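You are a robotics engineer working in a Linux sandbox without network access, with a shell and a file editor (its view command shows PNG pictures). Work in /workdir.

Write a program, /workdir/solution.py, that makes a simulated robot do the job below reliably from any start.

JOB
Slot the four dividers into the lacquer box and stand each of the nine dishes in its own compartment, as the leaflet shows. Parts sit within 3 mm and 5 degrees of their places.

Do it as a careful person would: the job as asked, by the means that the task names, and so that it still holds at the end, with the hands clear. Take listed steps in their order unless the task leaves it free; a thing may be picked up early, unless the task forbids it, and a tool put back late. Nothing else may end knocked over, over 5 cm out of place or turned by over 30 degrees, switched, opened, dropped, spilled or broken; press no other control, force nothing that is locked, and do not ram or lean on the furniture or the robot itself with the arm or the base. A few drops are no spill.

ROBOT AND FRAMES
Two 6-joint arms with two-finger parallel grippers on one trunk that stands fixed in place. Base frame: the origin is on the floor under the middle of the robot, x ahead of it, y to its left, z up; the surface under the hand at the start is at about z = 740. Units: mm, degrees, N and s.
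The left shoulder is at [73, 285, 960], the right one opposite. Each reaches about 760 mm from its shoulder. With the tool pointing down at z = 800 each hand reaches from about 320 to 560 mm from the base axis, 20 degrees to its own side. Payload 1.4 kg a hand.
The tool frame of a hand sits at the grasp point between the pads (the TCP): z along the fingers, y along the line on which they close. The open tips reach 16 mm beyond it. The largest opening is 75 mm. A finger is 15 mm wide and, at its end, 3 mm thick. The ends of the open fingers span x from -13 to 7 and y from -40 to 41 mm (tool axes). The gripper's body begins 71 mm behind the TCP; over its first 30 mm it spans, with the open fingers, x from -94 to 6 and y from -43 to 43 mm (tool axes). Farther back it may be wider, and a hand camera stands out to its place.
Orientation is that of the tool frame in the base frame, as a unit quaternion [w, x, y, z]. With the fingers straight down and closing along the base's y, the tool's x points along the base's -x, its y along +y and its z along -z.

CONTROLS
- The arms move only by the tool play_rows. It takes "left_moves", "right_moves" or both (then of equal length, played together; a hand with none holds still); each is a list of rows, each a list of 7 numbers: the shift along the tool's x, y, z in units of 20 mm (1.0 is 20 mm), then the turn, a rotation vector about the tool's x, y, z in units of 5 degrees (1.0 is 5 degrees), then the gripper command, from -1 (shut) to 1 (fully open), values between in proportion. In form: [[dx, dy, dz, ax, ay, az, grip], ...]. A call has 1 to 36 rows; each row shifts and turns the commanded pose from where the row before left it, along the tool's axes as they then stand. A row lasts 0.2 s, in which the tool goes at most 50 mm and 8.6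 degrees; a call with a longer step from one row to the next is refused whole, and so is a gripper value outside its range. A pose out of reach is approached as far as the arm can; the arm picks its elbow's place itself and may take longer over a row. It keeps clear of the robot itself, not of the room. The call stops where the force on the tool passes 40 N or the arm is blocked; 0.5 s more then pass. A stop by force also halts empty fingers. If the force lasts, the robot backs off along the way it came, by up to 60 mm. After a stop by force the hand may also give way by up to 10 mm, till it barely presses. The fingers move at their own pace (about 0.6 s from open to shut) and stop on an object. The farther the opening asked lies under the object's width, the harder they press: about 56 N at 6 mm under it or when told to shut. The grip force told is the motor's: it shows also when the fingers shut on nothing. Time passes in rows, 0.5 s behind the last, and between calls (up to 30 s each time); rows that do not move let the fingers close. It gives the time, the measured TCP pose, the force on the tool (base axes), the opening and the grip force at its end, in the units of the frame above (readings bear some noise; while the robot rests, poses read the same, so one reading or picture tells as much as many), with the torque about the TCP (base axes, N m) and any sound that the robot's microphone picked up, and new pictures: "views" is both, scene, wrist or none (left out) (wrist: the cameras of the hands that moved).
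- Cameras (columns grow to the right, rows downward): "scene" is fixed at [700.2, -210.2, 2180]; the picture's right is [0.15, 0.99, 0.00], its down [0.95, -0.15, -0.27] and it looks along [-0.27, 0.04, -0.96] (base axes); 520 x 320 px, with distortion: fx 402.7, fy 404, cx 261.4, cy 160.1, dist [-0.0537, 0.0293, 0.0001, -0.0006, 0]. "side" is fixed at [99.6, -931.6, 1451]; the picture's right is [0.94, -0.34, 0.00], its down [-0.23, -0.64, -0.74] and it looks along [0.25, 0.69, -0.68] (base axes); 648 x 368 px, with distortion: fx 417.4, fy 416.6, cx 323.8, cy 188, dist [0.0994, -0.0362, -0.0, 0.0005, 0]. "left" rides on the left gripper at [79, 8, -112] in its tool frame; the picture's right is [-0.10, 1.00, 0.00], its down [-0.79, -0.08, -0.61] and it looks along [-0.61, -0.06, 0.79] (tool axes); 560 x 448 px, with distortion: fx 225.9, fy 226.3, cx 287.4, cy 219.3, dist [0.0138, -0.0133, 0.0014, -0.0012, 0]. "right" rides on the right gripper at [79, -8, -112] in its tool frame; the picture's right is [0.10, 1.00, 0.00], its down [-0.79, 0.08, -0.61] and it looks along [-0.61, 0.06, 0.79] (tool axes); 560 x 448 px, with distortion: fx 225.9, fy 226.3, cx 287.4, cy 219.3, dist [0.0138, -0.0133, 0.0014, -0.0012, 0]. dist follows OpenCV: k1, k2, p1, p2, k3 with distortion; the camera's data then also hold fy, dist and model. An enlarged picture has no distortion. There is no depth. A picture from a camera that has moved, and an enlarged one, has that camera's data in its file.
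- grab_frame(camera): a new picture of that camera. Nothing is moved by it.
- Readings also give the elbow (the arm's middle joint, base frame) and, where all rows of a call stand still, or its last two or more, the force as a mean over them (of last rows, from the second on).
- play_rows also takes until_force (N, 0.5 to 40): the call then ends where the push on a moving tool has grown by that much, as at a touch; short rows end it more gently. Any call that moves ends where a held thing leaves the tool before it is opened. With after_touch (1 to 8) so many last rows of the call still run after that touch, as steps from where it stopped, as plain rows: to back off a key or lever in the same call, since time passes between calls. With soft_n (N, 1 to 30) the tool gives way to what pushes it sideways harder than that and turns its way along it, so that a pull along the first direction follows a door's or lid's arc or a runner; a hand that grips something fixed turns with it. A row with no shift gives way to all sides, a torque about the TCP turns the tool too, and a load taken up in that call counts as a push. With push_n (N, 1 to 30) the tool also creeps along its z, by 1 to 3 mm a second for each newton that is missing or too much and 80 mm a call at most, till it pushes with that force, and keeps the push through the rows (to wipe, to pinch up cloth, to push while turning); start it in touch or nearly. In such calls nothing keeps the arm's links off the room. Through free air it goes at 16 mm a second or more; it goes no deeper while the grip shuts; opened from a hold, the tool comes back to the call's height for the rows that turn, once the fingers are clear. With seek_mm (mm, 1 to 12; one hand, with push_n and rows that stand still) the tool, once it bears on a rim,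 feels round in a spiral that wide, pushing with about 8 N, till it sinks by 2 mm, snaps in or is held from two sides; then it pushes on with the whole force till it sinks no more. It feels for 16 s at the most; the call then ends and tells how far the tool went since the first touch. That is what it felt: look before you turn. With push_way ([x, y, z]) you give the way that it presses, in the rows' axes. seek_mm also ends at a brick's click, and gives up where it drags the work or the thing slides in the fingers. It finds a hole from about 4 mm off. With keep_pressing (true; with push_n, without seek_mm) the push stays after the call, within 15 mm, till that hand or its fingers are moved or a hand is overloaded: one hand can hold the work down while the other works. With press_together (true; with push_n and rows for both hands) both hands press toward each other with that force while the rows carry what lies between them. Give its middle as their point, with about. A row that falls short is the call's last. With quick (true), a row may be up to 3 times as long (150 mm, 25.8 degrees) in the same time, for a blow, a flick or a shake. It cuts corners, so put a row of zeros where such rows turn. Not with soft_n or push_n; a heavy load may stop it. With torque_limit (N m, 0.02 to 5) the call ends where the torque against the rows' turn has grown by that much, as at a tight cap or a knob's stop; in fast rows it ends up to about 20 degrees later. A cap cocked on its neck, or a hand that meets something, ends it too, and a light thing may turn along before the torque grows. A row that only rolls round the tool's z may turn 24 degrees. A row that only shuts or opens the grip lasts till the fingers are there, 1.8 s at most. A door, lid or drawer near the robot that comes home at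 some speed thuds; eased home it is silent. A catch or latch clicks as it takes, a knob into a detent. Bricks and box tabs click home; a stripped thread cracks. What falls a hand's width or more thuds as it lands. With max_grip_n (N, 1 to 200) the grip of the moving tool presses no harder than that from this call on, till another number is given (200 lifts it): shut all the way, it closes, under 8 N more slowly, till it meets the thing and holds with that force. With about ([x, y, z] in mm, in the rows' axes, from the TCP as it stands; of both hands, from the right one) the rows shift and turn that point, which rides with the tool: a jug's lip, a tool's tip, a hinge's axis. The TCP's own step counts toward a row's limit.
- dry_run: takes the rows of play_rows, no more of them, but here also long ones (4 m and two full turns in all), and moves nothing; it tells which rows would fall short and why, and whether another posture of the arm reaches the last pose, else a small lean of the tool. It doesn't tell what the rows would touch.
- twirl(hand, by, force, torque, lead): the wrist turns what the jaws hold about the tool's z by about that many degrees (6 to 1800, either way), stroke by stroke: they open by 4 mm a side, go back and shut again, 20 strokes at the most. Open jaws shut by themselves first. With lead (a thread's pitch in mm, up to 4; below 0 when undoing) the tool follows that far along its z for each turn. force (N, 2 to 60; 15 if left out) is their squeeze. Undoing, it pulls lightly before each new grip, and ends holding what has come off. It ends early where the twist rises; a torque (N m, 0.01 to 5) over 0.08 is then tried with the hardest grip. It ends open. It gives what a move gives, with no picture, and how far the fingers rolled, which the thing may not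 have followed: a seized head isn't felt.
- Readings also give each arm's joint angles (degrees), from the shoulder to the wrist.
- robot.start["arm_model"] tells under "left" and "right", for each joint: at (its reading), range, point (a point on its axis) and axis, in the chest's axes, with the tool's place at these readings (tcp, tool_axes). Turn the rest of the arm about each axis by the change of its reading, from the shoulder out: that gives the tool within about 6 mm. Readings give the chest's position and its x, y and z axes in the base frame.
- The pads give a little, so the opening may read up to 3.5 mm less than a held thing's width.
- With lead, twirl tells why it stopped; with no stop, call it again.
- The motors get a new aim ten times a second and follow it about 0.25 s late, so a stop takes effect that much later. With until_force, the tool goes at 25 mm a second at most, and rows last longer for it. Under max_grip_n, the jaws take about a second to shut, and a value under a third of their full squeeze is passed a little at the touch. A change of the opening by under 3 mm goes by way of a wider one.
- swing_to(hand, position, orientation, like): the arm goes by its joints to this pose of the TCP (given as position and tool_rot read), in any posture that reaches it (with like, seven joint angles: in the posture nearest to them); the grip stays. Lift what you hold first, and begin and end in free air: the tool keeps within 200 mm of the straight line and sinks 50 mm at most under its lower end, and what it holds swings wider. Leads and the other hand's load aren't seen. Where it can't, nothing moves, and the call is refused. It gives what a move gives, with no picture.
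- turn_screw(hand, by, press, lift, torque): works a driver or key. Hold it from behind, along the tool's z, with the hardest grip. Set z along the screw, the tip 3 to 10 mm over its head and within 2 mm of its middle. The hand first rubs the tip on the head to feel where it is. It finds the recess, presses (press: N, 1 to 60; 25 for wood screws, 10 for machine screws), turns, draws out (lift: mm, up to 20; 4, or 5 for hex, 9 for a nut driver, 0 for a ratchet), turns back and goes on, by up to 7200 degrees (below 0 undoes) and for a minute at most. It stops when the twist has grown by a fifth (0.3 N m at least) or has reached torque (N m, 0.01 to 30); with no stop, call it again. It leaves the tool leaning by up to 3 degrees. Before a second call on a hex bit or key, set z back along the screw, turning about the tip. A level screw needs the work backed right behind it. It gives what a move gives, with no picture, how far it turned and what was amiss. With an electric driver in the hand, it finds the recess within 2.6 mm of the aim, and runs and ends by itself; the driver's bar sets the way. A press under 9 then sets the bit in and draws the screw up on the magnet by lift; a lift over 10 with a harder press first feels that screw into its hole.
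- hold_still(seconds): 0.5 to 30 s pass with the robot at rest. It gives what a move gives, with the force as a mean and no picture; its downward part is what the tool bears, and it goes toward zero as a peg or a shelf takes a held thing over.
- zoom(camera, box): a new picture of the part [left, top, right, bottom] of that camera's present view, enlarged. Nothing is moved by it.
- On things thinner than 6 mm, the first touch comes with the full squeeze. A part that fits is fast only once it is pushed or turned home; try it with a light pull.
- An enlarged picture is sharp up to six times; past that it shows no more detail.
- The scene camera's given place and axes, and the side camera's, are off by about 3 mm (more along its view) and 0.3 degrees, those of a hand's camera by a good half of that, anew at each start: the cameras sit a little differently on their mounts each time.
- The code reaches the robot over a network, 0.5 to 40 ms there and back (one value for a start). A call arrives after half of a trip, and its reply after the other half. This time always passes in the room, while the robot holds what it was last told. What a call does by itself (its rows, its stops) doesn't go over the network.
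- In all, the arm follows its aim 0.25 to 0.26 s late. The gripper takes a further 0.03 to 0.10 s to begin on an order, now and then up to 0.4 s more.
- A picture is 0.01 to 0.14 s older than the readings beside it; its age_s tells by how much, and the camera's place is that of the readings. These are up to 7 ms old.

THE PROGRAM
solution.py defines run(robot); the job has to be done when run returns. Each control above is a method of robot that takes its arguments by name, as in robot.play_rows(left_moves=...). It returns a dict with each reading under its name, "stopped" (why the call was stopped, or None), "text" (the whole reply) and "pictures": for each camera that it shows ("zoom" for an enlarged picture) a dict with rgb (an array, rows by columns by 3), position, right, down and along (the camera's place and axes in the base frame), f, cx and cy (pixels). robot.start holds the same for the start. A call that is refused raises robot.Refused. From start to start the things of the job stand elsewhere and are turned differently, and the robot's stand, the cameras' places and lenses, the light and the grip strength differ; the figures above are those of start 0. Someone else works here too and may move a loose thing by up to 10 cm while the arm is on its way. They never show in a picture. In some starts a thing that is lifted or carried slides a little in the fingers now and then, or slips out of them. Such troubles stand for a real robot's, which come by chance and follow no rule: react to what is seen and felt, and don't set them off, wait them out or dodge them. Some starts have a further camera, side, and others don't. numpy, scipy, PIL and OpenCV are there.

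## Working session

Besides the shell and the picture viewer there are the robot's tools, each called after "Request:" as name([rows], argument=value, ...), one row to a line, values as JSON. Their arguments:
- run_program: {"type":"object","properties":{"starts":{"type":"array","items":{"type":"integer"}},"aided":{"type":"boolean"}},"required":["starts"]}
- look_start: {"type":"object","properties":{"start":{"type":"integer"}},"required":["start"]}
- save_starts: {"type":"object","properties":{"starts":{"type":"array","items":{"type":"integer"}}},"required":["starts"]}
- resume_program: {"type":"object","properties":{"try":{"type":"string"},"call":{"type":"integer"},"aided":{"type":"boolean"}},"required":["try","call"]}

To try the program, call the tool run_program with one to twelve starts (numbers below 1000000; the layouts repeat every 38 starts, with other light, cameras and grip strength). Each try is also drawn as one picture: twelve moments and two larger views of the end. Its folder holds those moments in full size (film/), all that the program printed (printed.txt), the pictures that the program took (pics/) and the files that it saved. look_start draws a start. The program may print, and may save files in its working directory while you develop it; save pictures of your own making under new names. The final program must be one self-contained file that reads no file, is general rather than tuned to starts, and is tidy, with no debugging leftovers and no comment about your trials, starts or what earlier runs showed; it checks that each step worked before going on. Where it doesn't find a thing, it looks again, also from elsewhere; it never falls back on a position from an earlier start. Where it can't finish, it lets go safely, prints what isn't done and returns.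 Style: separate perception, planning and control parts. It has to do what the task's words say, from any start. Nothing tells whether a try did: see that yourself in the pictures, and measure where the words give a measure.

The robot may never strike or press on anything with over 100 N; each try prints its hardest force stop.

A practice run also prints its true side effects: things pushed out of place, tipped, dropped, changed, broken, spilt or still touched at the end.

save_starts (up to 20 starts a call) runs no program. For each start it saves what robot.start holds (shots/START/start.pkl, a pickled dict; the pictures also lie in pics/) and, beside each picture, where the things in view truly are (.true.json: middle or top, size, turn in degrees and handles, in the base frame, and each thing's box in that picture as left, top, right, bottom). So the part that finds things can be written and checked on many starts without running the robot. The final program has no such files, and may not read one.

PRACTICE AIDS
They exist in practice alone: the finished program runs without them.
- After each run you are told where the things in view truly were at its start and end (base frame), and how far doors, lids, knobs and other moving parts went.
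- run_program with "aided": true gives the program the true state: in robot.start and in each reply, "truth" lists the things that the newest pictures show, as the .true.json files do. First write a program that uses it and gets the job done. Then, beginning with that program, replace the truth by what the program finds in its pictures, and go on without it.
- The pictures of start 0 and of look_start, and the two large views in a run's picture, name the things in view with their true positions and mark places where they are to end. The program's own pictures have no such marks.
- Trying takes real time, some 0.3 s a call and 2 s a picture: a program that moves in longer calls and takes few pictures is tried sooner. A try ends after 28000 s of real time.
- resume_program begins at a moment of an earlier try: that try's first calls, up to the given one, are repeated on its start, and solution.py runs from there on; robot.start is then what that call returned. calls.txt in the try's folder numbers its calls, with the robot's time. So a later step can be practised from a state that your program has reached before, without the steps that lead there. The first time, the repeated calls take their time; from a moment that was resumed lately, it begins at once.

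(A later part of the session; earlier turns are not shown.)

Request:
run_program(starts=[41,50,45,62], aided=true)

```text
start 41: the program ran to its end; ended at 1088 s after 829 calls; force stops 0; side effects: none; picture: runs/017_start41/film.png
truly, at the start (base frame, mm): lacquer box middle [415.0, 1.0, 755.0], turned -87.0 degrees; plain divider middle [465.0, 310.0, 755.0], turned 0.0 degrees; black divider middle [465.0, 360.0, 755.0], turned 0.0 degrees; plain divider middle [465.0, 210.0, 755.0], turned 0.0 degrees; black divider middle [465.0, 260.0, 755.0], turned 0.0 degrees; black bean dish middle [563.0, -436.0, 760.0], turned 100.0 degrees; egg roll dish middle [732.0, -266.0, 760.0], turned -129.0 degrees; kelp roll dish middle [348.0, -274.0, 764.0], turned -16.0 degrees; fish cake dish middle [553.0, -290.0, 764.0], turned -40.0 degrees; prawn dish middle [348.0, -192.0, 764.0], turned 58.0 degrees; chestnut dish middle [476.0, -448.0, 760.0], turned 53.0 degrees; lotus root dish middle [463.0, -248.0, 764.0], turned -166.0 degrees; salmon roe dish middle [595.0, -40.0, 760.0], turned 117.0 degrees; carrot dish middle [363.0, -480.0, 760.0], turned 106.0 degrees; divider tray middle [465.0, 285.0, 746.0], turned -90.0 degrees; serving tray middle [448.0, -274.0, 746.0], turned -90.0 degrees
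truly, at the end (base frame, mm): lacquer box middle [415.0, 1.0, 755.0], turned -87.0 degrees; plain divider middle [454.0, 4.0, 758.0], turned -87.0 degrees; black divider middle [417.0, -38.0, 758.0], turned 3.0 degrees; plain divider middle [375.0, -1.0, 758.0], turned -87.0 degrees; black divider middle [412.0, 41.0, 758.0], turned 3.0 degrees; black bean dish middle [488.0, 86.0, 767.0], turned 167.0 degrees; egg roll dish middle [495.0, 6.0, 767.0], turned -120.0 degrees; kelp roll dish middle [499.0, -73.0, 767.0], turned 23.0 degrees; fish cake dish middle [411.0, 79.0, 767.0], turned 10.0 degrees; prawn dish middle [415.0, 1.0, 767.0], turned 76.0 degrees; chestnut dish middle [420.0, -78.0, 767.0], turned 124.0 degrees; lotus root dish middle [331.0, 76.0, 767.0], turned -124.0 degrees; salmon roe dish middle [336.0, -4.0, 767.0], turned 137.0 degrees; carrot dish middle [341.0, -83.0, 767.0], turned -173.0 degrees; divider tray middle [465.0, 284.0, 746.0], turned -90.0 degrees

start 50: the program ran to its end; ended at 832 s after 475 calls; force stops 0; side effects: none; picture: runs/017_start50/film.png
truly, at the start (base frame, mm): lacquer box middle [446.0, -6.0, 755.0], turned -91.0 degrees; plain divider middle [515.0, 310.0, 755.0], turned 0.0 degrees; black divider middle [515.0, 360.0, 755.0], turned 0.0 degrees; plain divider middle [515.0, 210.0, 755.0], turned 0.0 degrees; black divider middle [515.0, 260.0, 755.0], turned 0.0 degrees; black bean dish middle [571.0, -478.0, 760.0], turned -38.0 degrees; egg roll dish middle [428.0, -196.0, 764.0], turned -23.0 degrees; kelp roll dish middle [383.0, -280.0, 764.0], turned 99.0 degrees; fish cake dish middle [801.0, -270.0, 760.0], turned -99.0 degrees; prawn dish middle [523.0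, -372.0, 764.0], turned 43.0 degrees; chestnut dish middle [550.0, -285.0, 764.0], turned 125.0 degrees; lotus root dish middle [428.0, -363.0, 764.0], turned -112.0 degrees; salmon roe dish middle [515.0, -193.0, 764.0], turned 169.0 degrees; carrot dish middle [636.0, -2.0, 760.0], turned -89.0 degrees; divider tray middle [515.0, 285.0, 746.0], turned -90.0 degrees
truly, at the end (base frame, mm): lacquer box middle [480.0, 7.0, 755.0], turned -91.0 degrees; plain divider middle [440.0, 8.0, 758.0], turned -91.0 degrees; black divider middle [480.0, 47.0, 758.0], turned -1.0 degrees; plain divider middle [519.0, 7.0, 758.0], turned -91.0 degrees; black divider middle [479.0, -32.0, 758.0], turned -1.0 degrees; black bean dish middle [559.0, 87.0, 767.0], turned 43.0 degrees; egg roll dish middle [487.0, -144.0, 771.0], turned -14.0 degrees; kelp roll dish middle [383.0, -280.0, 764.0], turned 99.0 degrees; fish cake dish middle [801.0, -270.0, 760.0], turned -99.0 degrees; prawn dish middle [523.0, -372.0, 764.0], turned 43.0 degrees; chestnut dish middle [550.0, -285.0, 764.0], turned 125.0 degrees; lotus root dish middle [428.0, -363.0, 764.0], turned -112.0 degrees; salmon roe dish middle [517.0, -196.0, 764.0], turned 168.0 degrees; carrot dish middle [636.0, -2.0, 760.0], turned -89.0 degrees; serving tray middle [515.0, -275.0, 746.0], turned -90.0 degrees; lacquer box leaflet middle [797.0, 31.0, 873.0], turned -89.0 degrees

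start 45: the program ran to its end; ended at 1072 s after 782 calls; force stops 2, the hardest at 40 N; side effects: none; picture: runs/017_start45/film.png
truly, at the start (base frame, mm): lacquer box middle [416.0, 3.0, 755.0], turned -88.0 degrees; plain divider middle [454.0, 321.0, 755.0], turned 0.0 degrees; black divider middle [454.0, 371.0, 755.0], turned 0.0 degrees; plain divider middle [455.0, 221.0, 755.0], turned 0.0 degrees; black divider middle [454.0, 271.0, 755.0], turned 0.0 degrees; black bean dish middle [452.0, -322.0, 764.0], turned 3.0 degrees; egg roll dish middle [787.0, -362.0, 760.0], turned -42.0 degrees; kelp roll dish middle [391.0, -210.0, 764.0], turned 16.0 degrees; fish cake dish middle [551.0, -350.0, 764.0], turned 88.0 degrees; prawn dish middle [593.0, -108.0, 760.0], turned -22.0 degrees; chestnut dish middle [565.0, -275.0, 764.0], turned 95.0 degrees; lotus root dish middle [374.0, -306.0, 764.0], turned -126.0 degrees; salmon roe dish middle [460.0, -473.0, 760.0], turned 70.0 degrees; carrot dish middle [329.0, -463.0, 760.0], turned 112.0 degrees; divider tray middle [454.0, 296.0, 746.0], turned -90.0 degrees; serving tray middle [465.0, -275.0, 746.0], turned -90.0 degrees
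truly, at the end (base frame, mm): lacquer box middle [416.0, 3.0, 755.0], turned -88.0 degrees; plain divider middle [377.0, 1.0, 758.0], turned -88.0 degrees; black divider middle [415.0, 42.0, 758.0], turned 2.0 degrees; plain divider middle [456.0, 4.0, 758.0], turned -88.0 degrees; black divider middle [417.0, -37.0, 758.0], turned 2.0 degrees; black bean dish middle [492.0, 86.0, 767.0], turned 55.0 degrees; egg roll dish middle [496.0, 8.0, 767.0], turned 6.0 degrees; kelp roll dish middle [498.0, -74.0, 767.0], turned 45.0 degrees; fish cake dish middle [413.0, 83.0, 767.0], turned -173.0 degrees; prawn dish middle [416.0, 2.0, 767.0], turned 8.0 degrees; chestnut dish middle [419.0, -76.0, 767.0], turned 143.0 degrees; lotus root dish middle [334.0, 79.0, 767.0], turned -75.0 degrees; salmon roe dish middle [337.0, -1.0, 767.0], turned 138.0 degrees; carrot dish middle [340.0, -78.0, 767.0], turned -70.0 degrees; divider tray middle [454.0, 296.0, 746.0], turned -90.0 degrees

start 62: the program ran to its end; ended at 817 s after 427 calls; force stops 0; side effects: none; picture: runs/017_start62/film.png
truly, at the start (base frame, mm): lacquer box middle [466.0, -95.0, 755.0], turned -91.0 degrees; plain divider middle [503.0, 222.0, 755.0], turned -3.0 degrees; black divider middle [505.0, 272.0, 755.0], turned -3.0 degrees; plain divider middle [498.0, 122.0, 755.0], turned -3.0 degrees; black divider middle [500.0, 172.0, 755.0], turned -3.0 degrees; black bean dish middle [490.0, -471.0, 764.0], turned 160.0 degrees; egg roll dish middle [765.0, -366.0, 760.0], turned -79.0 degrees; kelp roll dish middle [442.0, -367.0, 764.0], turned -102.0 degrees; fish cake dish middle [522.0, -560.0, 760.0], turned -122.0 degrees; prawn dish middle [330.0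, -316.0, 762.0], turned 117.0 degrees; chestnut dish middle [615.0, -375.0, 764.0], turned 95.0 degrees; lotus root dish middle [727.0, -546.0, 760.0], turned 29.0 degrees; salmon roe dish middle [372.0, -576.0, 760.0], turned -89.0 degrees; carrot dish middle [649.0, -198.0, 760.0], turned -17.0 degrees; divider tray middle [501.0, 197.0, 746.0], turned -93.0 degrees; serving tray middle [515.0, -375.0, 746.0], turned -90.0 degrees
truly, at the end (base frame, mm): lacquer box middle [466.0, -95.0, 755.0], turned -91.0 degrees; plain divider middle [427.0, -95.0, 758.0], turned -91.0 degrees; black divider middle [465.0, -135.0, 758.0], turned -1.0 degrees; plain divider middle [505.0, -96.0, 758.0], turned 89.0 degrees; black divider middle [467.0, -56.0, 758.0], turned -1.0 degrees; black bean dish middle [547.0, -17.0, 767.0], turned -150.0 degrees; egg roll dish middle [765.0, -366.0, 760.0], turned -79.0 degrees; kelp roll dish middle [442.0, -367.0, 764.0], turned -102.0 degrees; fish cake dish middle [522.0, -560.0, 760.0], turned -122.0 degrees; prawn dish middle [330.0, -316.0, 762.0], turned 117.0 degrees; chestnut dish middle [615.0, -375.0, 764.0], turned 95.0 degrees; lotus root dish middle [727.0, -546.0, 760.0], turned 29.0 degrees; salmon roe dish middle [372.0, -576.0, 760.0], turned -89.0 degrees; carrot dish middle [649.0, -198.0, 760.0], turned -17.0 degrees
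```

```bash
cd /workdir; for s in 41 50 45 62; do echo "=== $s"; grep -vE "^   |^Setback|^ *$|^CAL|^DELIVER|^INSPECT" runs/017_start$s/printed.txt | cut -c1-170 | head -90; done
```

```text
=== 41
SURVEY #0 c16 box [414.32   8.7 ] 3.4 bars 4 + 0 dishes 9 placed 0 leaflet True
SURVEY #17 c62 box [414.31   8.7 ] 3.4 bars 4 + 0 dishes 9 placed 0 leaflet True
FETCH_BAR plain c62
 PLAN left lean 0 cost 0.3 firm 1 yaw 0 at [-55.   0.  17.] via None
 PLAN left lean 0 cost 0.3 firm 1 yaw 0 at [-55.   0.  17.] via None
 INSERTED True
FETCH_BAR plain c88
 PLAN left lean -5 cost 0.3 firm 1 yaw 0 at [-55.   0.  17.] via None
 INSERTED True
FETCH_BAR black c115
 PLAN left lean 5 cost 1.3 firm 1 yaw 0 at [-69.   0.  17.] via None
 PLAN left lean 5 cost 1.3 firm 1 yaw 0 at [-69.   0.  17.] via None
 INSERTED True
FETCH_BAR black c139
 PLAN left lean 5 cost 1.3 firm 1 yaw 0 at [-69.   0.  17.] via None
 INSERTED True
FETCH_DISH black bean c167
 PLAN right lean 30 cost 9.1 firm 1 yaw -9 at [ 0.  0. 26.] via None
 STOOD black bean [-0.35 -4.05 -0.02] 0.2 true [-0.91 -2.98]
FETCH_DISH black bean c191
 PLAN left lean 10 cost 6.5 firm 1 yaw -50 at [ 0.  0. 26.] via None
 STOOD black bean [ 4.58  1.31 -0.01] 0.1 true [4.34 1.75]
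FETCH_DISH black bean c215
 PLAN left lean 10 cost 6.7 firm 1 yaw -40 at [ 0.  0. 26.] via None
 STOOD black bean [-1.26  1.22 -0.01] 0.1 true [-1.65  2.06]
FETCH_DISH egg roll c235
 PLAN right lean 50 cost 14.6 firm 1 yaw 19 at [ 0.  0. 26.] via None
 PLAN right lean 50 cost 14.6 firm 1 yaw 19 at [ 0.  0. 26.] via None
 STOOD egg roll [1.73 1.88 0.02] 0.1 true [1.26 2.8 ]
FETCH_DISH egg roll c281
 PLAN left lean 20 cost 7.1 firm 1 yaw -40 at [ 0.  0. 26.] via None
 STOOD egg roll [5.28 3.14 0.04] 0.2 true [5.3  3.59]
FETCH_DISH egg roll c306
 PLAN left lean 20 cost 7.6 firm 1 yaw -40 at [ 0.  0. 26.] via None
 STOOD egg roll [4.56 3.   0.04] 0.1 true [4.3  3.65]
FETCH_DISH egg roll c326
 PLAN left lean 20 cost 7.4 firm 1 yaw -40 at [ 0.  0. 26.] via None
 STOOD egg roll [3.98 4.9  0.03] 0.1 true [4.41 5.64]
FETCH_DISH egg roll c351
 PLAN right lean 20 cost 7.6 firm 1 yaw 50 at [ 0.  0. 26.] via None
TROUBLE c362 the right arm was stopped: stopped in row 9 (right hand): the held thing left the tool; the commanded pose is now the measured one
SURVEY #104 c376 box [414.32   8.8 ] 3.4 bars 0 + 4 dishes 9 placed 1 leaflet True |blac[-0.9  1. ] |egg [4.9 2.9]
FETCH_DISH egg roll c376
 PLAN left lean 20 cost 7.5 firm 1 yaw -40 at [ 0.  0. 26.] via None
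 STOOD egg roll [0.09 2.43 0.02] 0.2 true [0.26 2.86]
FETCH_DISH egg roll c406
 PLAN right lean 20 cost 7.1 firm 1 yaw 50 at [ 0.  0. 26.] via None
 STOOD egg roll [ 1.24 -0.12  0.03] 0.1 true [1.15 0.81]
FETCH_DISH kelp roll c425
 PLAN right lean 10 cost 6.5 firm 1 yaw 9 at [ 0.  0. 26.] via None
 STOOD kelp roll [ 0.7  -0.45 -0.04] 0.1 true [1.01 0.71]
FETCH_DISH fish cake c442
 PLAN right lean 15 cost 7.0 firm 1 yaw 0 at [ 0.  0. 26.] via None
 STOOD fish cake [ 0.26 -1.68  0.  ] 0.1 true [ 0.09 -0.9 ]
FETCH_DISH prawn c464
 PLAN right lean 10 cost 6.4 firm 1 yaw 29 at [ 0.  0. 26.] via None
 STOOD prawn [-0.46 -1.07 -0.05] 0.2 true [0. 0.]
FETCH_DISH chestnut c481
 PLAN right lean 10 cost 6.7 firm 1 yaw -19 at [ 0.  0. 26.] via None
 STOOD chestnut [ 0.66 -0.61 -0.05] 0.1 true [ 0.86 -0.15]
FETCH_DISH lotus root c502
 PLAN right lean 10 cost 6.7 firm 1 yaw 9 at [ 0.  0. 26.] via None
 STOOD lotus root [-0.35  0.54 -0.  ] 0.1 true [-0.96  0.29]
FETCH_DISH salmon roe c522
 PLAN right lean 30 cost 8.7 firm 1 yaw 29 at [ 0.  0. 26.] via None
 STOOD salmon roe [-0.41 -1.77 -0.05] 0.2 true [-0.15 -0.86]
FETCH_DISH carrot c545
 PLAN right lean 10 cost 6.8 firm 1 yaw -29 at [ 0.  0. 26.] via None
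 STOOD carrot [ 0.85 -0.95 -0.05] 0.2 true [ 0.71 -1.01]
TROUBLE c585 the box is not to be seen
TROUBLE c597 the box is not to be seen
TROUBLE c608 the box is not to be seen
TROUBLE c619 the box is not to be seen
TROUBLE c631 the box is not to be seen
TROUBLE c643 the box is not to be seen
TROUBLE c654 the box is not to be seen
TROUBLE c666 the box is not to be seen
TROUBLE c678 the box is not to be seen
TROUBLE c689 the box is not to be seen
TROUBLE c701 the box is not to be seen
TROUBLE c713 the box is not to be seen
TROUBLE c724 the box is not to be seen
TROUBLE c736 the box is not to be seen
TROUBLE c748 the box is not to be seen
TROUBLE c759 the box is not to be seen
TROUBLE c771 the box is not to be seen
TROUBLE c783 the box is not to be seen
TROUBLE c794 the box is not to be seen
TROUBLE c805 the box is not to be seen
TROUBLE c817 the box is not to be seen
=== 50
SURVEY #0 c15 box [449.62  -2.02] -1.0 bars 4 + 0 dishes 9 placed 0 leaflet True
TROUBLE c24 the hand's camera does not show the box where it was
TROUBLE c28 the hand's camera does not show the box where it was
TROUBLE c30 the hand's camera does not show the box where it was
SURVEY #8 c44 box [483.31  10.94] -0.8 bars 4 + 0 dishes 9 placed 0 leaflet True
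SURVEY #25 c90 box [483.3   10.94] -0.8 bars 4 + 0 dishes 9 placed 0 leaflet True
FETCH_BAR plain c90
 PLAN left lean 15 cost 1.7 firm 1 yaw 0 at [-62.   0.  17.] via None
 PLAN left lean 15 cost 1.7 firm 1 yaw 0 at [-62.   0.  17.] via None
 INSERTED True
FETCH_BAR plain c118
 PLAN left lean -5 cost 0.3 firm 1 yaw 0 at [-55.   0.  17.] via None
 INSERTED True
FETCH_BAR black c146
 PLAN left lean 5 cost 1.3 firm 1 yaw 0 at [-69.   0.  17.] via None
 PLAN left lean 5 cost 1.3 firm 1 yaw 0 at [-69.   0.  17.] via None
 INSERTED True
FETCH_BAR black c169
 PLAN left lean 5 cost 1.3 firm 1 yaw 0 at [-69.   0.  17.] via None
 INSERTED True
FETCH_DISH black bean c192
 PLAN right lean 40 cost 11.1 firm 1 yaw -19 at [ 0.  0. 26.] via None
 STOOD black bean [ 3.45 -1.82 -0.04] 0.1 true [ 2.66 -1.56]
FETCH_DISH black bean c220
 PLAN left lean 20 cost 7.9 firm 1 yaw -40 at [ 0.  0. 26.] via None
 STOOD black bean [2.   4.95 0.02] 0.1 true [1.54 5.42]
FETCH_DISH black bean c241
 PLAN left lean 20 cost 7.9 firm 1 yaw -50 at [ 0.  0. 26.] via None
 STOOD black bean [0.56 2.34 0.02] 0.0 true [0.57 3.4 ]
FETCH_DISH black bean c266
 PLAN left lean 20 cost 7.7 firm 1 yaw -50 at [ 0.  0. 26.] via None
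 STOOD black bean [-0.69  1.17  0.01] 0.0 true [-1.39  1.37]
FETCH_DISH egg roll c286
 PLAN right lean 30 cost 8.6 firm 1 yaw 9 at [ 0.  0. 26.] via None
TROUBLE c296 the right arm was stopped: stopped in row 15 (right hand): the held thing left the tool; the commanded pose is now the measured one
SURVEY #87 c309 box [483.47  11.38] -0.8 bars 0 + 4 dishes 9 placed 1 leaflet True |blac[-0.8  1.3]
FETCH_DISH egg roll c309
 PLAN right lean 30 cost 9.1 firm 1 yaw 89 at [ 0.  0. 26.] via None
TROUBLE c312 the hand's camera does not show the egg roll dish where it was
SURVEY #89 c326 box [483.47  11.38] -0.8 bars 0 + 4 dishes 9 placed 1 leaflet True |blac[-0.8  1.2]
FETCH_DISH egg roll c326
 PLAN right lean 30 cost 9.1 firm 1 yaw 9 at [ 0.  0. 26.] via None
TROUBLE c329 the hand's camera does not show the egg roll dish where it was
SURVEY #91 c343 box [483.46  11.37] -0.8 bars 0 + 4 dishes 9 placed 1 leaflet True |blac[-0.8  1.2]
FETCH_DISH egg roll c343
 PLAN right lean 30 cost 9.2 firm 1 yaw 89 at [ 0.  0. 26.] via None
TROUBLE c346 the hand's camera does not show the egg roll dish where it was
SURVEY #93 c360 box [483.46  11.38] -0.8 bars 0 + 4 dishes 9 placed 1 leaflet True |blac[-0.8  1.3]
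FETCH_DISH egg roll c360
 PLAN right lean 30 cost 9.1 firm 1 yaw 9 at [ 0.  0. 26.] via None
TROUBLE c370 the hand's camera does not show the egg roll dish where it was
SURVEY #96 c384 box [483.47  11.38] -0.8 bars 0 + 4 dishes 9 placed 1 leaflet True |blac[-0.8  1.2]
FETCH_DISH egg roll c384
 PLAN right lean 30 cost 9.0 firm 1 yaw 0 at [ 0.  0. 26.] via None
TROUBLE c387 the hand's camera does not show the egg roll dish where it was
SURVEY #98 c401 box [483.47  11.38] -0.8 bars 0 + 4 dishes 9 placed 1 leaflet True |blac[-0.8  1.3]
FETCH_DISH egg roll c401
 PLAN right lean 30 cost 9.1 firm 1 yaw 89 at [ 0.  0. 26.] via None
TROUBLE c404 the hand's camera does not show the egg roll dish where it was
SURVEY #100 c418 box [483.47  11.38] -0.8 bars 0 + 4 dishes 9 placed 1 leaflet True |blac[-0.8  1.3]
FETCH_DISH egg roll c418
 PLAN right lean 30 cost 9.1 firm 1 yaw 89 at [ 0.  0. 26.] via None
TROUBLE c421 the hand's camera does not show the egg roll dish where it was
SURVEY #102 c435 box [483.46  11.38] -0.8 bars 0 + 4 dishes 9 placed 1 leaflet True |blac[-0.8  1.3]
FETCH_DISH egg roll c435
 PLAN right lean 30 cost 9.1 firm 1 yaw 89 at [ 0.  0. 26.] via None
TROUBLE c441 the hand's camera does not show the egg roll dish where it was
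SURVEY #105 c455 box [483.47  11.39] -0.8 bars 0 + 4 dishes 9 placed 1 leaflet True |blac[-0.8  1.3]
FETCH_DISH egg roll c455
 PLAN right lean 30 cost 9.1 firm 1 yaw 89 at [ 0.  0. 26.] via None
TROUBLE c458 the hand's camera does not show the egg roll dish where it was
SURVEY #107 c472 box [483.47  11.39] -0.8 bars 0 + 4 dishes 9 placed 1 leaflet True |blac[-0.8  1.2]
FETCH_DISH egg roll c472
 PLAN right lean 30 cost 9.0 firm 1 yaw 0 at [ 0.  0. 26.] via None
TROUBLE c475 the hand's camera does not show the egg roll dish where it was
Not in place: egg roll dish, kelp roll dish, fish cake dish, prawn dish, chestnut dish, lotus root dish, salmon roe dish, carrot dish
=== 45
SURVEY #0 c15 box [411.28   1.15] 2.1 bars 4 + 0 dishes 9 placed 0 leaflet True
SURVEY #17 c61 box [411.28   1.15] 2.1 bars 4 + 0 dishes 9 placed 0 leaflet True
FETCH_BAR plain c61
 PLAN left lean 0 cost 0.3 firm 1 yaw 0 at [-55.   0.  17.] via None
 PLAN left lean 0 cost 0.3 firm 1 yaw 0 at [-55.   0.  17.] via None
 INSERTED True
FETCH_BAR plain c83
 PLAN left lean -5 cost 0.3 firm 1 yaw 0 at [-55.   0.  17.] via None
 INSERTED True
FETCH_BAR black c111
 PLAN left lean 5 cost 1.3 firm 1 yaw 0 at [-69.   0.  17.] via None
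 PLAN left lean 5 cost 1.3 firm 1 yaw 0 at [-69.   0.  17.] via None
 INSERTED True
FETCH_BAR black c138
 PLAN left lean 5 cost 1.3 firm 1 yaw 0 at [-69.   0.  17.] via None
 INSERTED True
FETCH_DISH black bean c162
 PLAN right lean 25 cost 8.6 firm 1 yaw 0 at [ 0.  0. 26.] via None
 STOOD black bean [ 1.96 -1.71 -0.04] 0.1 true [ 1.74 -1.77]
FETCH_DISH black bean c189
 PLAN left lean 10 cost 6.4 firm 1 yaw -40 at [ 0.  0. 26.] via None
 STOOD black bean [-0.06  0.7  -0.  ] 0.1 true [-0.15  1.3 ]
FETCH_DISH egg roll c216
 PLAN None
 PLAN right lean 57 cost 28.4 firm 0 yaw 0 at [-4.98  0.   30.33] via [ 668. -364.  742.]
TROUBLE c226 the right arm was stopped: stopped in row 5 (right hand): the force on the tool passed its limit at 40 N (the readings are from after the stop); the commande
SURVEY #66 c240 box [411.03   1.13] 2.2 bars 0 + 4 dishes 9 placed 1 leaflet True |blac[-0.3  0.4]
FETCH_DISH egg roll c240
 PLAN None
 PLAN right lean 57 cost 28.5 firm 0 yaw 0 at [-4.98  0.   30.33] via [ 668. -368.  742.]
TROUBLE c253 the right arm was stopped: stopped in row 10 (right hand): the force on the tool passed its limit at 40 N (the readings are from after the stop); the command
SURVEY #69 c267 box [411.03   1.14] 2.2 bars 0 + 4 dishes 9 placed 1 leaflet True |blac[-0.3  0.4]
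FETCH_DISH egg roll c267
 PLAN None
 PLAN right lean 59 cost 28.5 firm 0 yaw 0 at [-4.95  0.   31.98] via [ 668. -304.  742.]
 STOOD egg roll [ 168.57 -315.85  -12.29] 2.0 true [ 170.3  -310.89]
FETCH_DISH egg roll c292
 PLAN right lean 30 cost 9.7 firm 1 yaw 0 at [ 0.  0. 26.] via None
 STOOD egg roll [0.56 1.29 0.04] 0.2 true [1.13 2.2 ]
FETCH_DISH kelp roll c318
 PLAN right lean 10 cost 6.3 firm 1 yaw 19 at [ 0.  0. 26.] via None
 STOOD kelp roll [ 0.49 -0.54 -0.05] 0.1 true [ 0.26 -0.81]
FETCH_DISH fish cake c335
 PLAN right lean 15 cost 7.2 firm 1 yaw -50 at [ 0.  0. 26.] via None
 STOOD fish cake [-1.35 -1.86  0.01] 0.0 true [-1.31 -1.91]
FETCH_DISH fish cake c352
 PLAN left lean 10 cost 6.4 firm 1 yaw -40 at [ 0.  0. 26.] via None
 STOOD fish cake [-0.72  0.96  0.  ] 0.1 true [-0.21  1.06]
FETCH_DISH prawn c373
 PLAN right lean 20 cost 7.5 firm 1 yaw 19 at [ 0.  0. 26.] via None
 STOOD prawn [-0.17 -0.94 -0.06] 0.1 true [-0.03 -1.  ]
FETCH_DISH chestnut c397
 PLAN right lean 10 cost 6.5 firm 1 yaw 0 at [ 0.  0. 26.] via None
 STOOD chestnut [ 0.06 -0.09 -0.06] 0.1 true [ 0.24 -0.06]
FETCH_DISH lotus root c418
 PLAN right lean 10 cost 6.7 firm 1 yaw 0 at [ 0.  0. 26.] via None
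 STOOD lotus root [-0.62 -0.27 -0.02] 0.1 true [-0.3  -0.18]
FETCH_DISH salmon roe c437
 PLAN right lean 10 cost 6.9 firm 1 yaw -19 at [ 0.  0. 26.] via None
TROUBLE c439 the hand's camera does not show the salmon roe dish where it was
SURVEY #120 c452 box [411.03   1.1 ] 2.2 bars 0 + 4 dishes 9 placed 7 leaflet True |blac[-0.3  0.5] |ches[0.  0.2] |lotu[-0.2 -0.8] |kelp[-0.  -0.1] |fish[-0.3  0. ] |egg
FETCH_DISH salmon roe c452
 PLAN right lean 10 cost 6.9 firm 1 yaw -19 at [ 0.  0. 26.] via None
 STOOD salmon roe [-0.1  -2.15 -0.05] 0.2 true [-0.13 -2.24]
FETCH_DISH salmon roe c472
 PLAN right lean 10 cost 6.3 firm 1 yaw 50 at [ 0.  0. 26.] via None
 STOOD salmon roe [-0.09 -1.64 -0.05] 0.2 true [-0.09 -1.24]
FETCH_DISH carrot c490
 PLAN right lean 10 cost 6.7 firm 1 yaw -29 at [ 0.  0. 26.] via None
 STOOD carrot [ 2.32 -5.09 -0.08] 0.2 true [ 3.01 -5.4 ]
FETCH_DISH carrot c511
 PLAN right lean 5 cost 6.6 firm 1 yaw -50 at [ 0.  0. 26.] via None
 STOOD carrot [-0.12  0.65 -0.06] 0.2 true [0.22 0.7 ]
TROUBLE c540 the box is not to be seen
TROUBLE c552 the box is not to be seen
TROUBLE c563 the box is not to be seen
TROUBLE c574 the box is not to be seen
TROUBLE c586 the box is not to be seen
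TROUBLE c598 the box is not to be seen
TROUBLE c609 the box is not to be seen
TROUBLE c621 the box is not to be seen
TROUBLE c633 the box is not to be seen
TROUBLE c644 the box is not to be seen
TROUBLE c655 the box is not to be seen
TROUBLE c667 the box is not to be seen
TROUBLE c679 the box is not to be seen
TROUBLE c690 the box is not to be seen
TROUBLE c701 the box is not to be seen
TROUBLE c713 the box is not to be seen
TROUBLE c725 the box is not to be seen
=== 62
SURVEY #0 c15 box [470.3  -91.47] -0.9 bars 4 + 0 dishes 9 placed 0 leaflet True
SURVEY #17 c61 box [470.3  -91.47] -0.9 bars 4 + 0 dishes 9 placed 0 leaflet True
FETCH_BAR plain c61
 PLAN right lean 25 cost 4.0 firm 1 yaw 0 at [-69.   0.  17.] via None
 PLAN left lean 35 cost 5.3 firm 1 yaw 0 at [-62.   0.  17.] via None
 INSERTED True
FETCH_BAR plain c92
 PLAN left lean 10 cost 1.2 firm 1 yaw 0 at [-62.   0.  17.] via None
 INSERTED True
FETCH_BAR black c123
 PLAN left lean 30 cost 3.9 firm 1 yaw 0 at [-69.   0.  17.] via None
 PLAN left lean 30 cost 3.9 firm 1 yaw 0 at [-69.   0.  17.] via None
 INSERTED True
FETCH_BAR black c147
 PLAN left lean 10 cost 1.4 firm 1 yaw 0 at [-69.   0.  17.] via None
 INSERTED True
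FETCH_DISH black bean c177
 PLAN right lean 20 cost 8.2 firm 1 yaw -19 at [ 0.  0. 26.] via None
 STOOD black bean [ 2.88  0.58 -0.05] 0.1 true [2.63 0.44]
FETCH_DISH black bean c198
 PLAN right lean 25 cost 7.9 firm 1 yaw 40 at [ 0.  0. 26.] via None
 STOOD black bean [ 0.82  3.46 -0.04] 0.1 true [0.57 3.4 ]
FETCH_DISH black bean c218
 PLAN right lean 25 cost 8.0 firm 1 yaw 50 at [ 0.  0. 26.] via None
 STOOD black bean [ 0.63 -0.21 -0.05] 0.1 true [0.63 0.4 ]
FETCH_DISH egg roll c240
 PLAN right lean 55 cost 20.5 firm 1 yaw 19 at [ 0.  0. 26.] via None
 PLAN right lean 55 cost 19.6 firm 1 yaw 19 at [ 0.  0. 26.] via [ 556. -300.  742.]
TROUBLE c243 the right arm cannot reach there
SURVEY #73 c257 box [470.14 -91.46] -0.9 bars 0 + 4 dishes 9 placed 1 leaflet True |blac[-0.1 -0.5]
FETCH_DISH egg roll c257
 PLAN right lean 55 cost 20.5 firm 1 yaw 19 at [ 0.  0. 26.] via None
 PLAN right lean 55 cost 19.6 firm 1 yaw 19 at [ 0.  0. 26.] via [ 572. -300.  742.]
TROUBLE c260 the right arm cannot reach there
SURVEY #75 c274 box [470.14 -91.46] -0.9 bars 0 + 4 dishes 9 placed 1 leaflet True |blac[-0.1 -0.5]
FETCH_DISH egg roll c274
 PLAN right lean 55 cost 20.5 firm 1 yaw 19 at [ 0.  0. 26.] via None
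 PLAN right lean 55 cost 19.6 firm 1 yaw 19 at [ 0.  0. 26.] via [ 572. -300.  742.]
TROUBLE c277 the right arm cannot reach there
SURVEY #77 c291 box [470.14 -91.46] -0.9 bars 0 + 4 dishes 9 placed 1 leaflet True |blac[-0.1 -0.5]
FETCH_DISH egg roll c291
 PLAN right lean 55 cost 20.5 firm 1 yaw 19 at [ 0.  0. 26.] via None
 PLAN right lean 55 cost 19.6 firm 1 yaw 19 at [ 0.  0. 26.] via [ 568. -304.  742.]
TROUBLE c294 the right arm cannot reach there
SURVEY #79 c308 box [470.14 -91.46] -0.9 bars 0 + 4 dishes 9 placed 1 leaflet True |blac[-0.1 -0.5]
FETCH_DISH egg roll c308
 PLAN right lean 55 cost 20.5 firm 1 yaw 19 at [ 0.  0. 26.] via None
 PLAN right lean 55 cost 19.6 firm 1 yaw 19 at [ 0.  0. 26.] via [ 572. -300.  742.]
TROUBLE c311 the right arm cannot reach there
SURVEY #81 c325 box [470.14 -91.46] -0.9 bars 0 + 4 dishes 9 placed 1 leaflet True |blac[-0.1 -0.5]
FETCH_DISH egg roll c325
 PLAN right lean 55 cost 20.5 firm 1 yaw 19 at [ 0.  0. 26.] via None
 PLAN right lean 55 cost 19.6 firm 1 yaw 19 at [ 0.  0. 26.] via [ 572. -300.  742.]
TROUBLE c328 the right arm cannot reach there
SURVEY #83 c342 box [470.14 -91.46] -0.9 bars 0 + 4 dishes 9 placed 1 leaflet True |blac[-0.1 -0.5]
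FETCH_DISH egg roll c342
 PLAN right lean 55 cost 20.5 firm 1 yaw 19 at [ 0.  0. 26.] via None
 PLAN right lean 55 cost 19.6 firm 1 yaw 19 at [ 0.  0. 26.] via [ 572. -300.  742.]
TROUBLE c345 the right arm cannot reach there
SURVEY #85 c359 box [470.14 -91.46] -0.9 bars 0 + 4 dishes 9 placed 1 leaflet True |blac[-0.1 -0.5]
FETCH_DISH egg roll c359
 PLAN right lean 55 cost 20.6 firm 1 yaw 19 at [ 0.  0. 26.] via None
 PLAN right lean 55 cost 19.6 firm 1 yaw 19 at [ 0.  0. 26.] via [ 568. -304.  742.]
TROUBLE c362 the right arm cannot reach there
SURVEY #87 c376 box [470.14 -91.45] -0.9 bars 0 + 4 dishes 9 placed 1 leaflet True |blac[-0.1 -0.5]
FETCH_DISH egg roll c376
 PLAN right lean 55 cost 20.5 firm 1 yaw 19 at [ 0.  0. 26.] via None
 PLAN right lean 55 cost 19.6 firm 1 yaw 19 at [ 0.  0. 26.] via [ 568. -304.  742.]
TROUBLE c379 the right arm cannot reach there
SURVEY #89 c393 box [470.14 -91.45] -0.9 bars 0 + 4 dishes 9 placed 1 leaflet True |blac[-0.1 -0.5]
FETCH_DISH egg roll c393
 PLAN right lean 55 cost 20.5 firm 1 yaw 19 at [ 0.  0. 26.] via None
 PLAN right lean 55 cost 19.6 firm 1 yaw 19 at [ 0.  0. 26.] via [ 572. -300.  742.]
TROUBLE c396 the right arm cannot reach there
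SURVEY #91 c410 box [470.14 -91.46] -0.9 bars 0 + 4 dishes 9 placed 1 leaflet True |blac[-0.1 -0.5]
FETCH_DISH egg roll c410
 PLAN right lean 55 cost 20.5 firm 1 yaw 19 at [ 0.  0. 26.] via None
 PLAN right lean 55 cost 19.6 firm 1 yaw 19 at [ 0.  0. 26.] via [ 572. -300.  742.]
TROUBLE c413 the right arm cannot reach there
SURVEY #93 c427 box [470.13 -91.46] -0.9 bars 0 + 4 dishes 9 placed 1 leaflet True |blac[-0.1 -0.5]
Not in place: egg roll dish, kelp roll dish, fish cake dish, prawn dish, chestnut dish, lotus root dish, salmon roe dish, carrot dish
```

View /workdir/runs/017_start41/film.png

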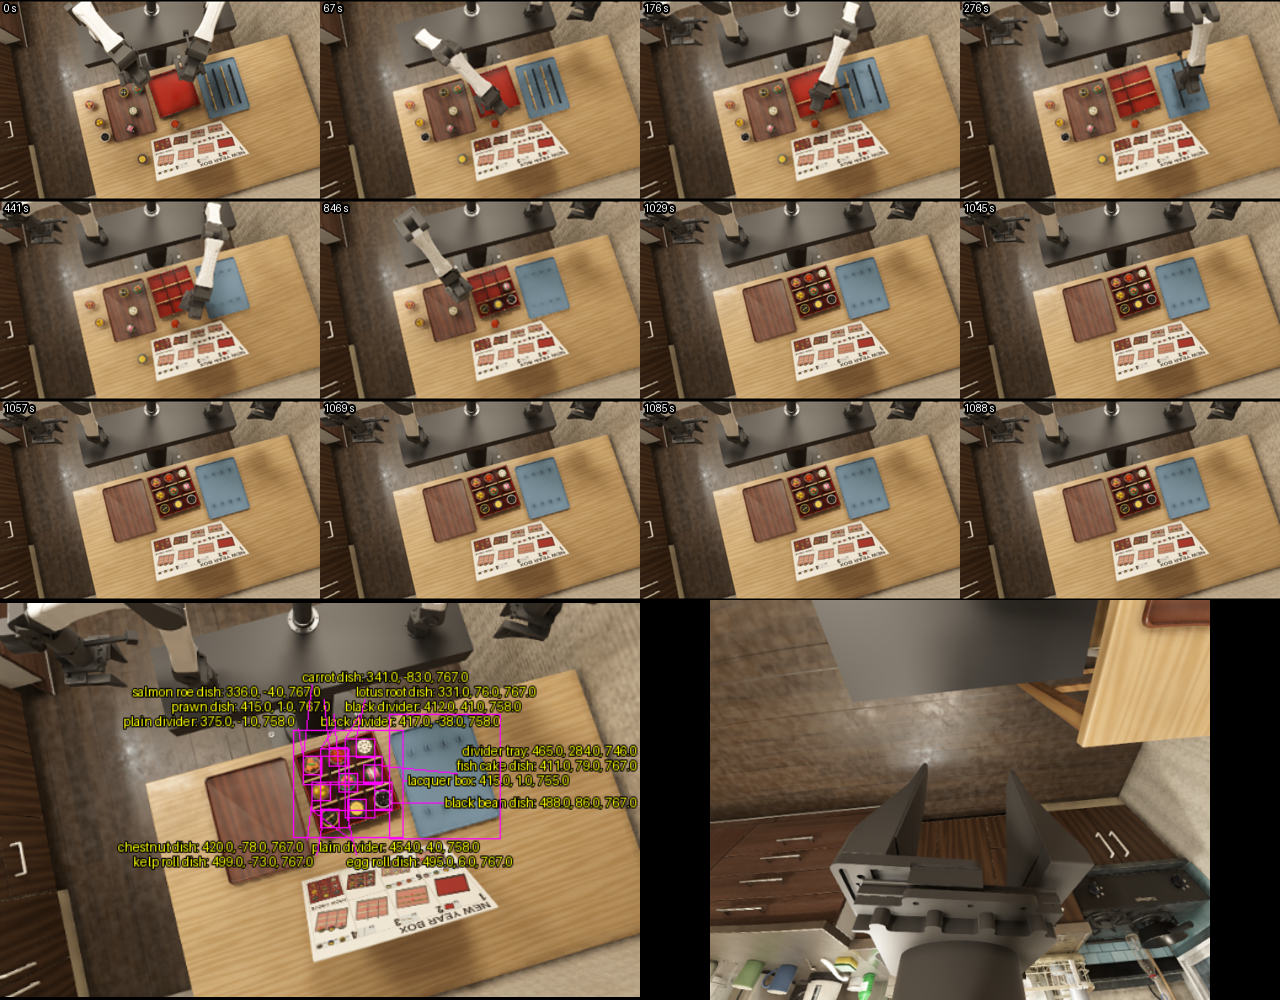

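```bash
cd /workdir; awk '/FETCH_DISH egg roll c281/,/FETCH_DISH egg roll c351/' runs/017_start41/printed.txt | cut -c1-150; cat dev/crop.py dev/show.py
```

```text
FETCH_DISH egg roll c281
 PLAN left lean 20 cost 7.1 firm 1 yaw -40 at [ 0.  0. 26.] via None
   #80 c285 dish 0.98/108 [-1.1  -0.61 -0.29  0.59  1.08  0.  ]
      like True 0.97 chestnut 0.92
      step [ 0.12  2.4   0.14 -1.06  0.42  0.  ] miss [-1.3   0.91 -0.82  0.05  1.43  0.04] F [ 1. -1. -1.]
      step [-0.18 -0.41  6.87 -8.74 -0.2   0.11] miss [ 1.36 -1.19  4.84  0.12 -0.85 -0.11] F [ 2. -2. -0.]
      step [ 0.11  0.01  0.93 -0.77 -0.    0.08] miss [-0.66 -0.45  0.74  0.07 -0.69  0.08] F [ 2.  0. -1.]
   #81 c289 dish 0.97/96 [ 1.29 -0.17 -0.26  0.3  -0.99  0.  ]
      like True 0.97 chestnut 0.93
   grip 0 -> 50.2
      step [ 0.01 -1.99 -8.4  11.1   0.12 -0.  ] miss [-0.52 -0.11 -2.77 -0.11 -0.03 -0.06] F [-4.  2. -1.]
DELIVER_DISH egg roll c291
   #82 c293 dish 0.91/98 [ 1.41 -0.34 -1.37 -0.81  0.54 -0.  ]
      like True 0.93 chestnut 0.89
   #82 c293 box 0.92/342 [-0.94 -0.59  0.61 -0.07 -0.04 -0.08]
      step [ 0.01 -2.1   6.9  -6.48  0.11  0.01] miss [0.16 0.45 0.67 0.17 0.05 0.22] F [-4.  3. -1.]
      step [ 0.13  1.98  2.79 -4.51 -0.1   0.42] miss [-1.32  0.71  0.52 -0.11  0.3   0.7 ] F [ 2. -2. -0.]
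   #83 c296 dish 1.00/50 [-0.86 -0.07  0.82 -0.43 -0.3   0.  ]
      like True 0.92 chestnut 0.87
   #83 c296 box 0.97/341 [ 0.4   0.96 -0.13 -0.11  0.07 -0.18]
      step [-0.14  0.5   0.01 -0.8   0.08 -0.42] miss [ 0.56 -1.01  2.07 -0.33 -0.35 -0.01] F [-3.  2. -1.]
      step [ 0.08 -0.04 -0.08  0.5  -0.09 -1.12] miss [-1.22  0.2   2.41 -0.05  0.01 -1.  ] F [ 2. -1. -0.]
      step [-0.01  0.39 -0.21 -0.31 -0.01  0.43] miss [ 0.14 -0.12  0.25 -0.2  -0.12 -0.61] F [-2.  2. -2.]
   #84 c300 dish 0.91/54 [ 0.02 -0.68 -0.52 -1.83  1.35 -0.  ]
      like True 0.95 chestnut 0.90
   #84 c300 box 0.96/332 [ 0.13 -0.68  0.39  0.03  0.08  0.05]
      step [-0.61 -1.49  2.9  -3.    2.08  0.59] miss [ 1.13  0.09  1.45 -0.12 -0.19  0.15] F [ 2. -0. -2.]
      step [ 0.    0.06 -0.1   0.32  0.03  0.  ] miss [-0.03  0.08  1.1  -0.12  0.09  0.15] F [-3.  2. -1.]
   #85 c303 dish 0.94/54 [-0.29 -0.32  0.17 -1.05  0.19 -0.  ]
      like True 0.93 chestnut 0.87
   #85 c303 box 0.97/327 [ 0.25 -0.99  0.05 -0.01  0.06  0.08]
   grip 61.0 -> 61.0
      step [-0.07 -3.92 -4.64  8.28  0.02 -0.1 ] miss [-0.76 -0.41 -1.28 -0.03 -0.28  0.16] F [-0.  0. -1.]
   #86 c306 box 0.92/395 [ 0.03  0.05 -0.34  0.06 -0.16  0.11]
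   #86 c306 dish 1.00/106 [ 1.77  5.94  0.04 -0.04  0.15  0.  ]
      like True 0.97 chestnut 0.91
 STOOD egg roll [5.28 3.14 0.04] 0.2 true [5.3  3.59]
FETCH_DISH egg roll c306
 PLAN left lean 20 cost 7.6 firm 1 yaw -40 at [ 0.  0. 26.] via None
   #87 c308 dish 0.98/108 [ 0.44 -0.54 -0.11  0.23  0.82  0.  ]
      like True 0.98 chestnut 0.92
      step [ 0.    2.69 -0.9  -0.9   0.28  0.09] miss [1.08 0.1  2.14 0.1  0.91 0.22] F [-3.  2.  0.]
      step [-0.06 -0.48  7.22 -8.69  0.03  0.01] miss [ 2.41 -0.27  6.48  0.37 -1.02  0.18] F [-3.  2.  1.]
      step [ 0.08  0.59  0.08 -0.13 -0.21 -0.1 ] miss [ 0.62 -0.28  0.82  0.14 -0.5   0.09] F [-1.  1.  0.]
   #88 c312 dish 0.97/97 [ 0.93 -0.29 -1.78 -0.21  0.49  0.  ]
      like True 0.97 chestnut 0.93
      step [-0.02  0.29  0.07 -0.23 -0.01  0.  ] miss [-0.53 -0.21 -0.19  0.11 -0.37  0.08] F [-3.  3. -0.]
   #89 c314 dish 0.96/97 [ 0.1  -0.1   0.51  0.22 -0.54  0.  ]
      like True 0.97 chestnut 0.93
   grip 0 -> 50.0
      step [ 0.05 -2.56 -6.47  9.42 -0.04 -0.08] miss [ 0.16 -0.12 -0.14 -0.14  0.01  0.07] F [ 1. -1. -0.]
DELIVER_DISH egg roll c316
   #90 c318 dish 0.91/99 [ 1.6  -0.39 -2.98 -0.58  0.06 -0.  ]
      like True 0.94 chestnut 0.90
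   #90 c318 box 0.91/339 [-0.65 -0.52  0.49 -0.15 -0.12 -0.03]
      step [-0.02 -1.81  7.08 -6.22  0.46 -0.31] miss [-1.45 -0.35 -2.21 -0.07  0.25 -0.08] F [ 4. -2. -1.]
      step [ 0.05  2.82  0.74 -3.06  0.03 -0.19] miss [-0.64  0.47 -0.67 -0.04  0.74 -0.2 ] F [ 2. -2. -1.]
   #91 c321 dish 0.96/55 [-0.36 -0.77 -0.03 -2.16  0.95 -0.  ]
      like True 0.93 chestnut 0.87
   #91 c321 box 0.97/343 [ 0.29 -0.13 -0.1  -0.02  0.2  -0.12]
      step [-0.63 -1.65  4.28 -4.5   2.1   0.09] miss [ 0.09  0.03  0.87 -0.04 -0.14 -0.1 ] F [ 2. -1. -1.]
   #92 c323 dish 0.96/55 [-0.22 -0.01  0.21 -0.2   0.01 -0.  ]
      like True 0.94 chestnut 0.88
   #92 c323 box 0.95/330 [-0.18 -0.08  0.38 -0.02 -0.07 -0.11]
   grip 61.0 -> 61.0
      step [-0.02 -3.65 -4.67  8.12 -0.02 -0.12] miss [-0.08 -0.18  0.69  0.01 -0.21  0.14] F [ 4. -2.  0.]
   #93 c326 box 0.92/393 [ 0.15 -0.48 -0.39  0.05 -0.04  0.26]
   #93 c326 dish 0.99/106 [ 1.33  5.31  0.04 -0.    0.12  0.  ]
      like True 0.97 chestnut 0.91
 STOOD egg roll [4.56 3.   0.04] 0.1 true [4.3  3.65]
FETCH_DISH egg roll c326
 PLAN left lean 20 cost 7.4 firm 1 yaw -40 at [ 0.  0. 26.] via None
   #94 c328 dish 1.00/109 [0.51 0.66 0.14 0.22 0.66 0.  ]
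      like True 0.98 chestnut 0.92
      step [-0.07  2.42  0.04 -1.66 -0.01  0.02] miss [ 0.95 -0.7   0.21  0.02  0.83 -0.07] F [-2.  1. -0.]
      step [-0.03 -0.52  7.27 -8.63  0.    0.36] miss [ 1.54 -1.2   4.64  0.14 -1.02  0.24] F [ 1. -0.  1.]
      step [ 0.11  0.59 -0.19  0.32  0.09  0.01] miss [-0.85 -0.2  -0.01  0.13 -0.3   0.39] F [-3.  2. -1.]
   #95 c332 dish 0.95/95 [ 0.73 -0.93 -1.44  0.48 -0.27  0.  ]
      like True 0.97 chestnut 0.93
   grip 0 -> 50.2
      step [-0.01 -2.72 -6.27  9.15  0.01 -0.2 ] miss [ 0.34 -0.45 -1.38 -0.11 -0.18 -0.01] F [-3.  2. -1.]
DELIVER_DISH egg roll c334
   #96 c336 dish 0.91/103 [ 1.79  0.45 -1.87 -0.76  0.46 -0.  ]
      like True 0.93 chestnut 0.89
   #96 c336 box 0.92/343 [-0.61 -0.98  0.5  -0.17 -0.07 -0.03]
      step [-0.32 -1.71  5.79 -5.6   0.31  0.49] miss [ 0.58 -1.32  1.88 -0.09 -0.19  0.16] F [ 2. -2. -1.]
      step [ 0.14  3.53 -0.1  -2.22  0.11 -0.6 ] miss [-0.05  0.84  0.57  0.07  1.03 -0.23] F [ 2. -1. -1.]
   #97 c339 dish 0.93/54 [-0.29 -0.16  0.26 -0.82  0.05 -0.  ]
      like True 0.94 chestnut 0.89
   #97 c339 box 0.96/343 [-0.02  0.11 -0.01  0.01  0.13 -0.12]
      step [ 0.04 -0.02  0.62 -0.87 -0.03 -0.  ] miss [ 0.22  0.47  3.1  -0.69  0.67 -0.32] F [ 1. -1.  0.]
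      step [ 0.03  0.49  0.08 -0.31 -0.08  0.39] miss [-0.54 -0.08 -1.47 -0.94  0.92  0.04] F [-2.  1. -1.]
   #98 c342 dish 0.91/56 [-0.33 -0.55  0.29 -1.52  0.01 -0.  ]
      like True 0.95 chestnut 0.91
   #98 c342 box 0.96/335 [ 0.23  0.39  0.36  0.03  0.06 -0.04]
      step [-0.78 -0.   -0.   -0.1   2.41  0.01] miss [-0.39 -0.73 -0.6  -0.16  1.04  0.05] F [-3.  2. -2.]
   #99 c344 dish 0.95/55 [-0.73  0.09  0.67  0.12 -0.16 -0.  ]
      like True 0.96 chestnut 0.91
   #99 c344 box 0.96/332 [-0.25 -1.7   0.04 -0.    0.02  0.19]
      step [ 0.05  0.03 -0.48  0.41 -0.42 -0.39] miss [-0.31  0.67  1.87 -0.36  0.76 -0.22] F [-5.  5. -1.]
      step [ 0.09  0.23  0.33 -0.59 -0.09  0.49] miss [-0.37  0.63 -1.42 -0.61  0.72  0.3 ] F [ 4. -2. -0.]
   #100 c347 dish 0.93/56 [-0.56 -0.33  0.37 -0.7   0.12 -0.  ]
      like True 0.96 chestnut 0.90
   #100 c347 box 0.96/333 [ 0.04  1.21 -0.57 -0.04 -0.08 -0.1 ]
      step [ 0.03 -0.24  0.06  0.07 -0.11 -1.61] miss [-0.62  0.11  0.26 -0.83  0.79 -1.33] F [ 2. -2. -1.]
   grip 61.0 -> 61.3
      step [ 0.09 -3.41 -5.22  8.49  0.02 -0.08] miss [-0.    1.   -0.35 -0.07 -0.12 -0.01] F [ 4. -2.  1.]
   #101 c351 box 0.89/403 [ 0.69  1.45  0.16 -0.01 -0.02 -0.11]
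   #101 c351 dish 0.97/109 [-0.43  6.28  0.03  0.02  0.06  0.  ]
      like True 0.97 chestnut 0.91
 STOOD egg roll [3.98 4.9  0.03] 0.1 true [4.41 5.64]
FETCH_DISH egg roll c351
# crop.py run idx,... [marks]: dish crops
from lib import *
L=runlog(sys.argv[1]); ims=[]; sc=3.3
for i in map(int,sys.argv[2].split(',')):
    e=L[i]; v=unpack(e); f=[f for f in e['fits'] if f['name']=='dish_outline'][-1]
    im=draw(v,[(partial(dish_outline,**f['kw']),f['pose'])] if sys.argv[3:] else [],None,sc); c=v.project(apply(f['pose'],Z*22))*sc
    im=cv2.getRectSubPix(im,(400,400),tuple(map(float,c)))[::-1,::-1].copy(); cv2.putText(im,str(i),(3,15),0,.5,(255,255,255)); ims.append(im)
cv2.imwrite('a.png',mont(ims,4))
# show.py run idx,idx,... [scale] [x0,y0,x1,y1] [nomarks]
from lib import *
L=runlog(sys.argv[1]); sc=float(sys.argv[3]) if len(sys.argv)>3 else 1
b=[int(int(x)*sc) for x in (sys.argv[4] if len(sys.argv)>4 else '0,0,560,330').split(',')]
ims=[]
for i in map(int,sys.argv[2].split(',')):
    im=np.ascontiguousarray(shown(L[i],sc,len(sys.argv)<6)[b[1]:b[3],b[0]:b[2]]); cv2.putText(im,str(i),(3,15),0,.5,(255,255,255)); ims.append(im)
cv2.imwrite('/workdir/dev/a.png',mont(ims,max(1,min(len(ims),1700//ims[0].shape[1]))))
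```

```bash
cd /workdir/dev; python3 show.py '017_start41' 82,85,86,100 2.6 130,40,450,280
```

```text
(no output)
```

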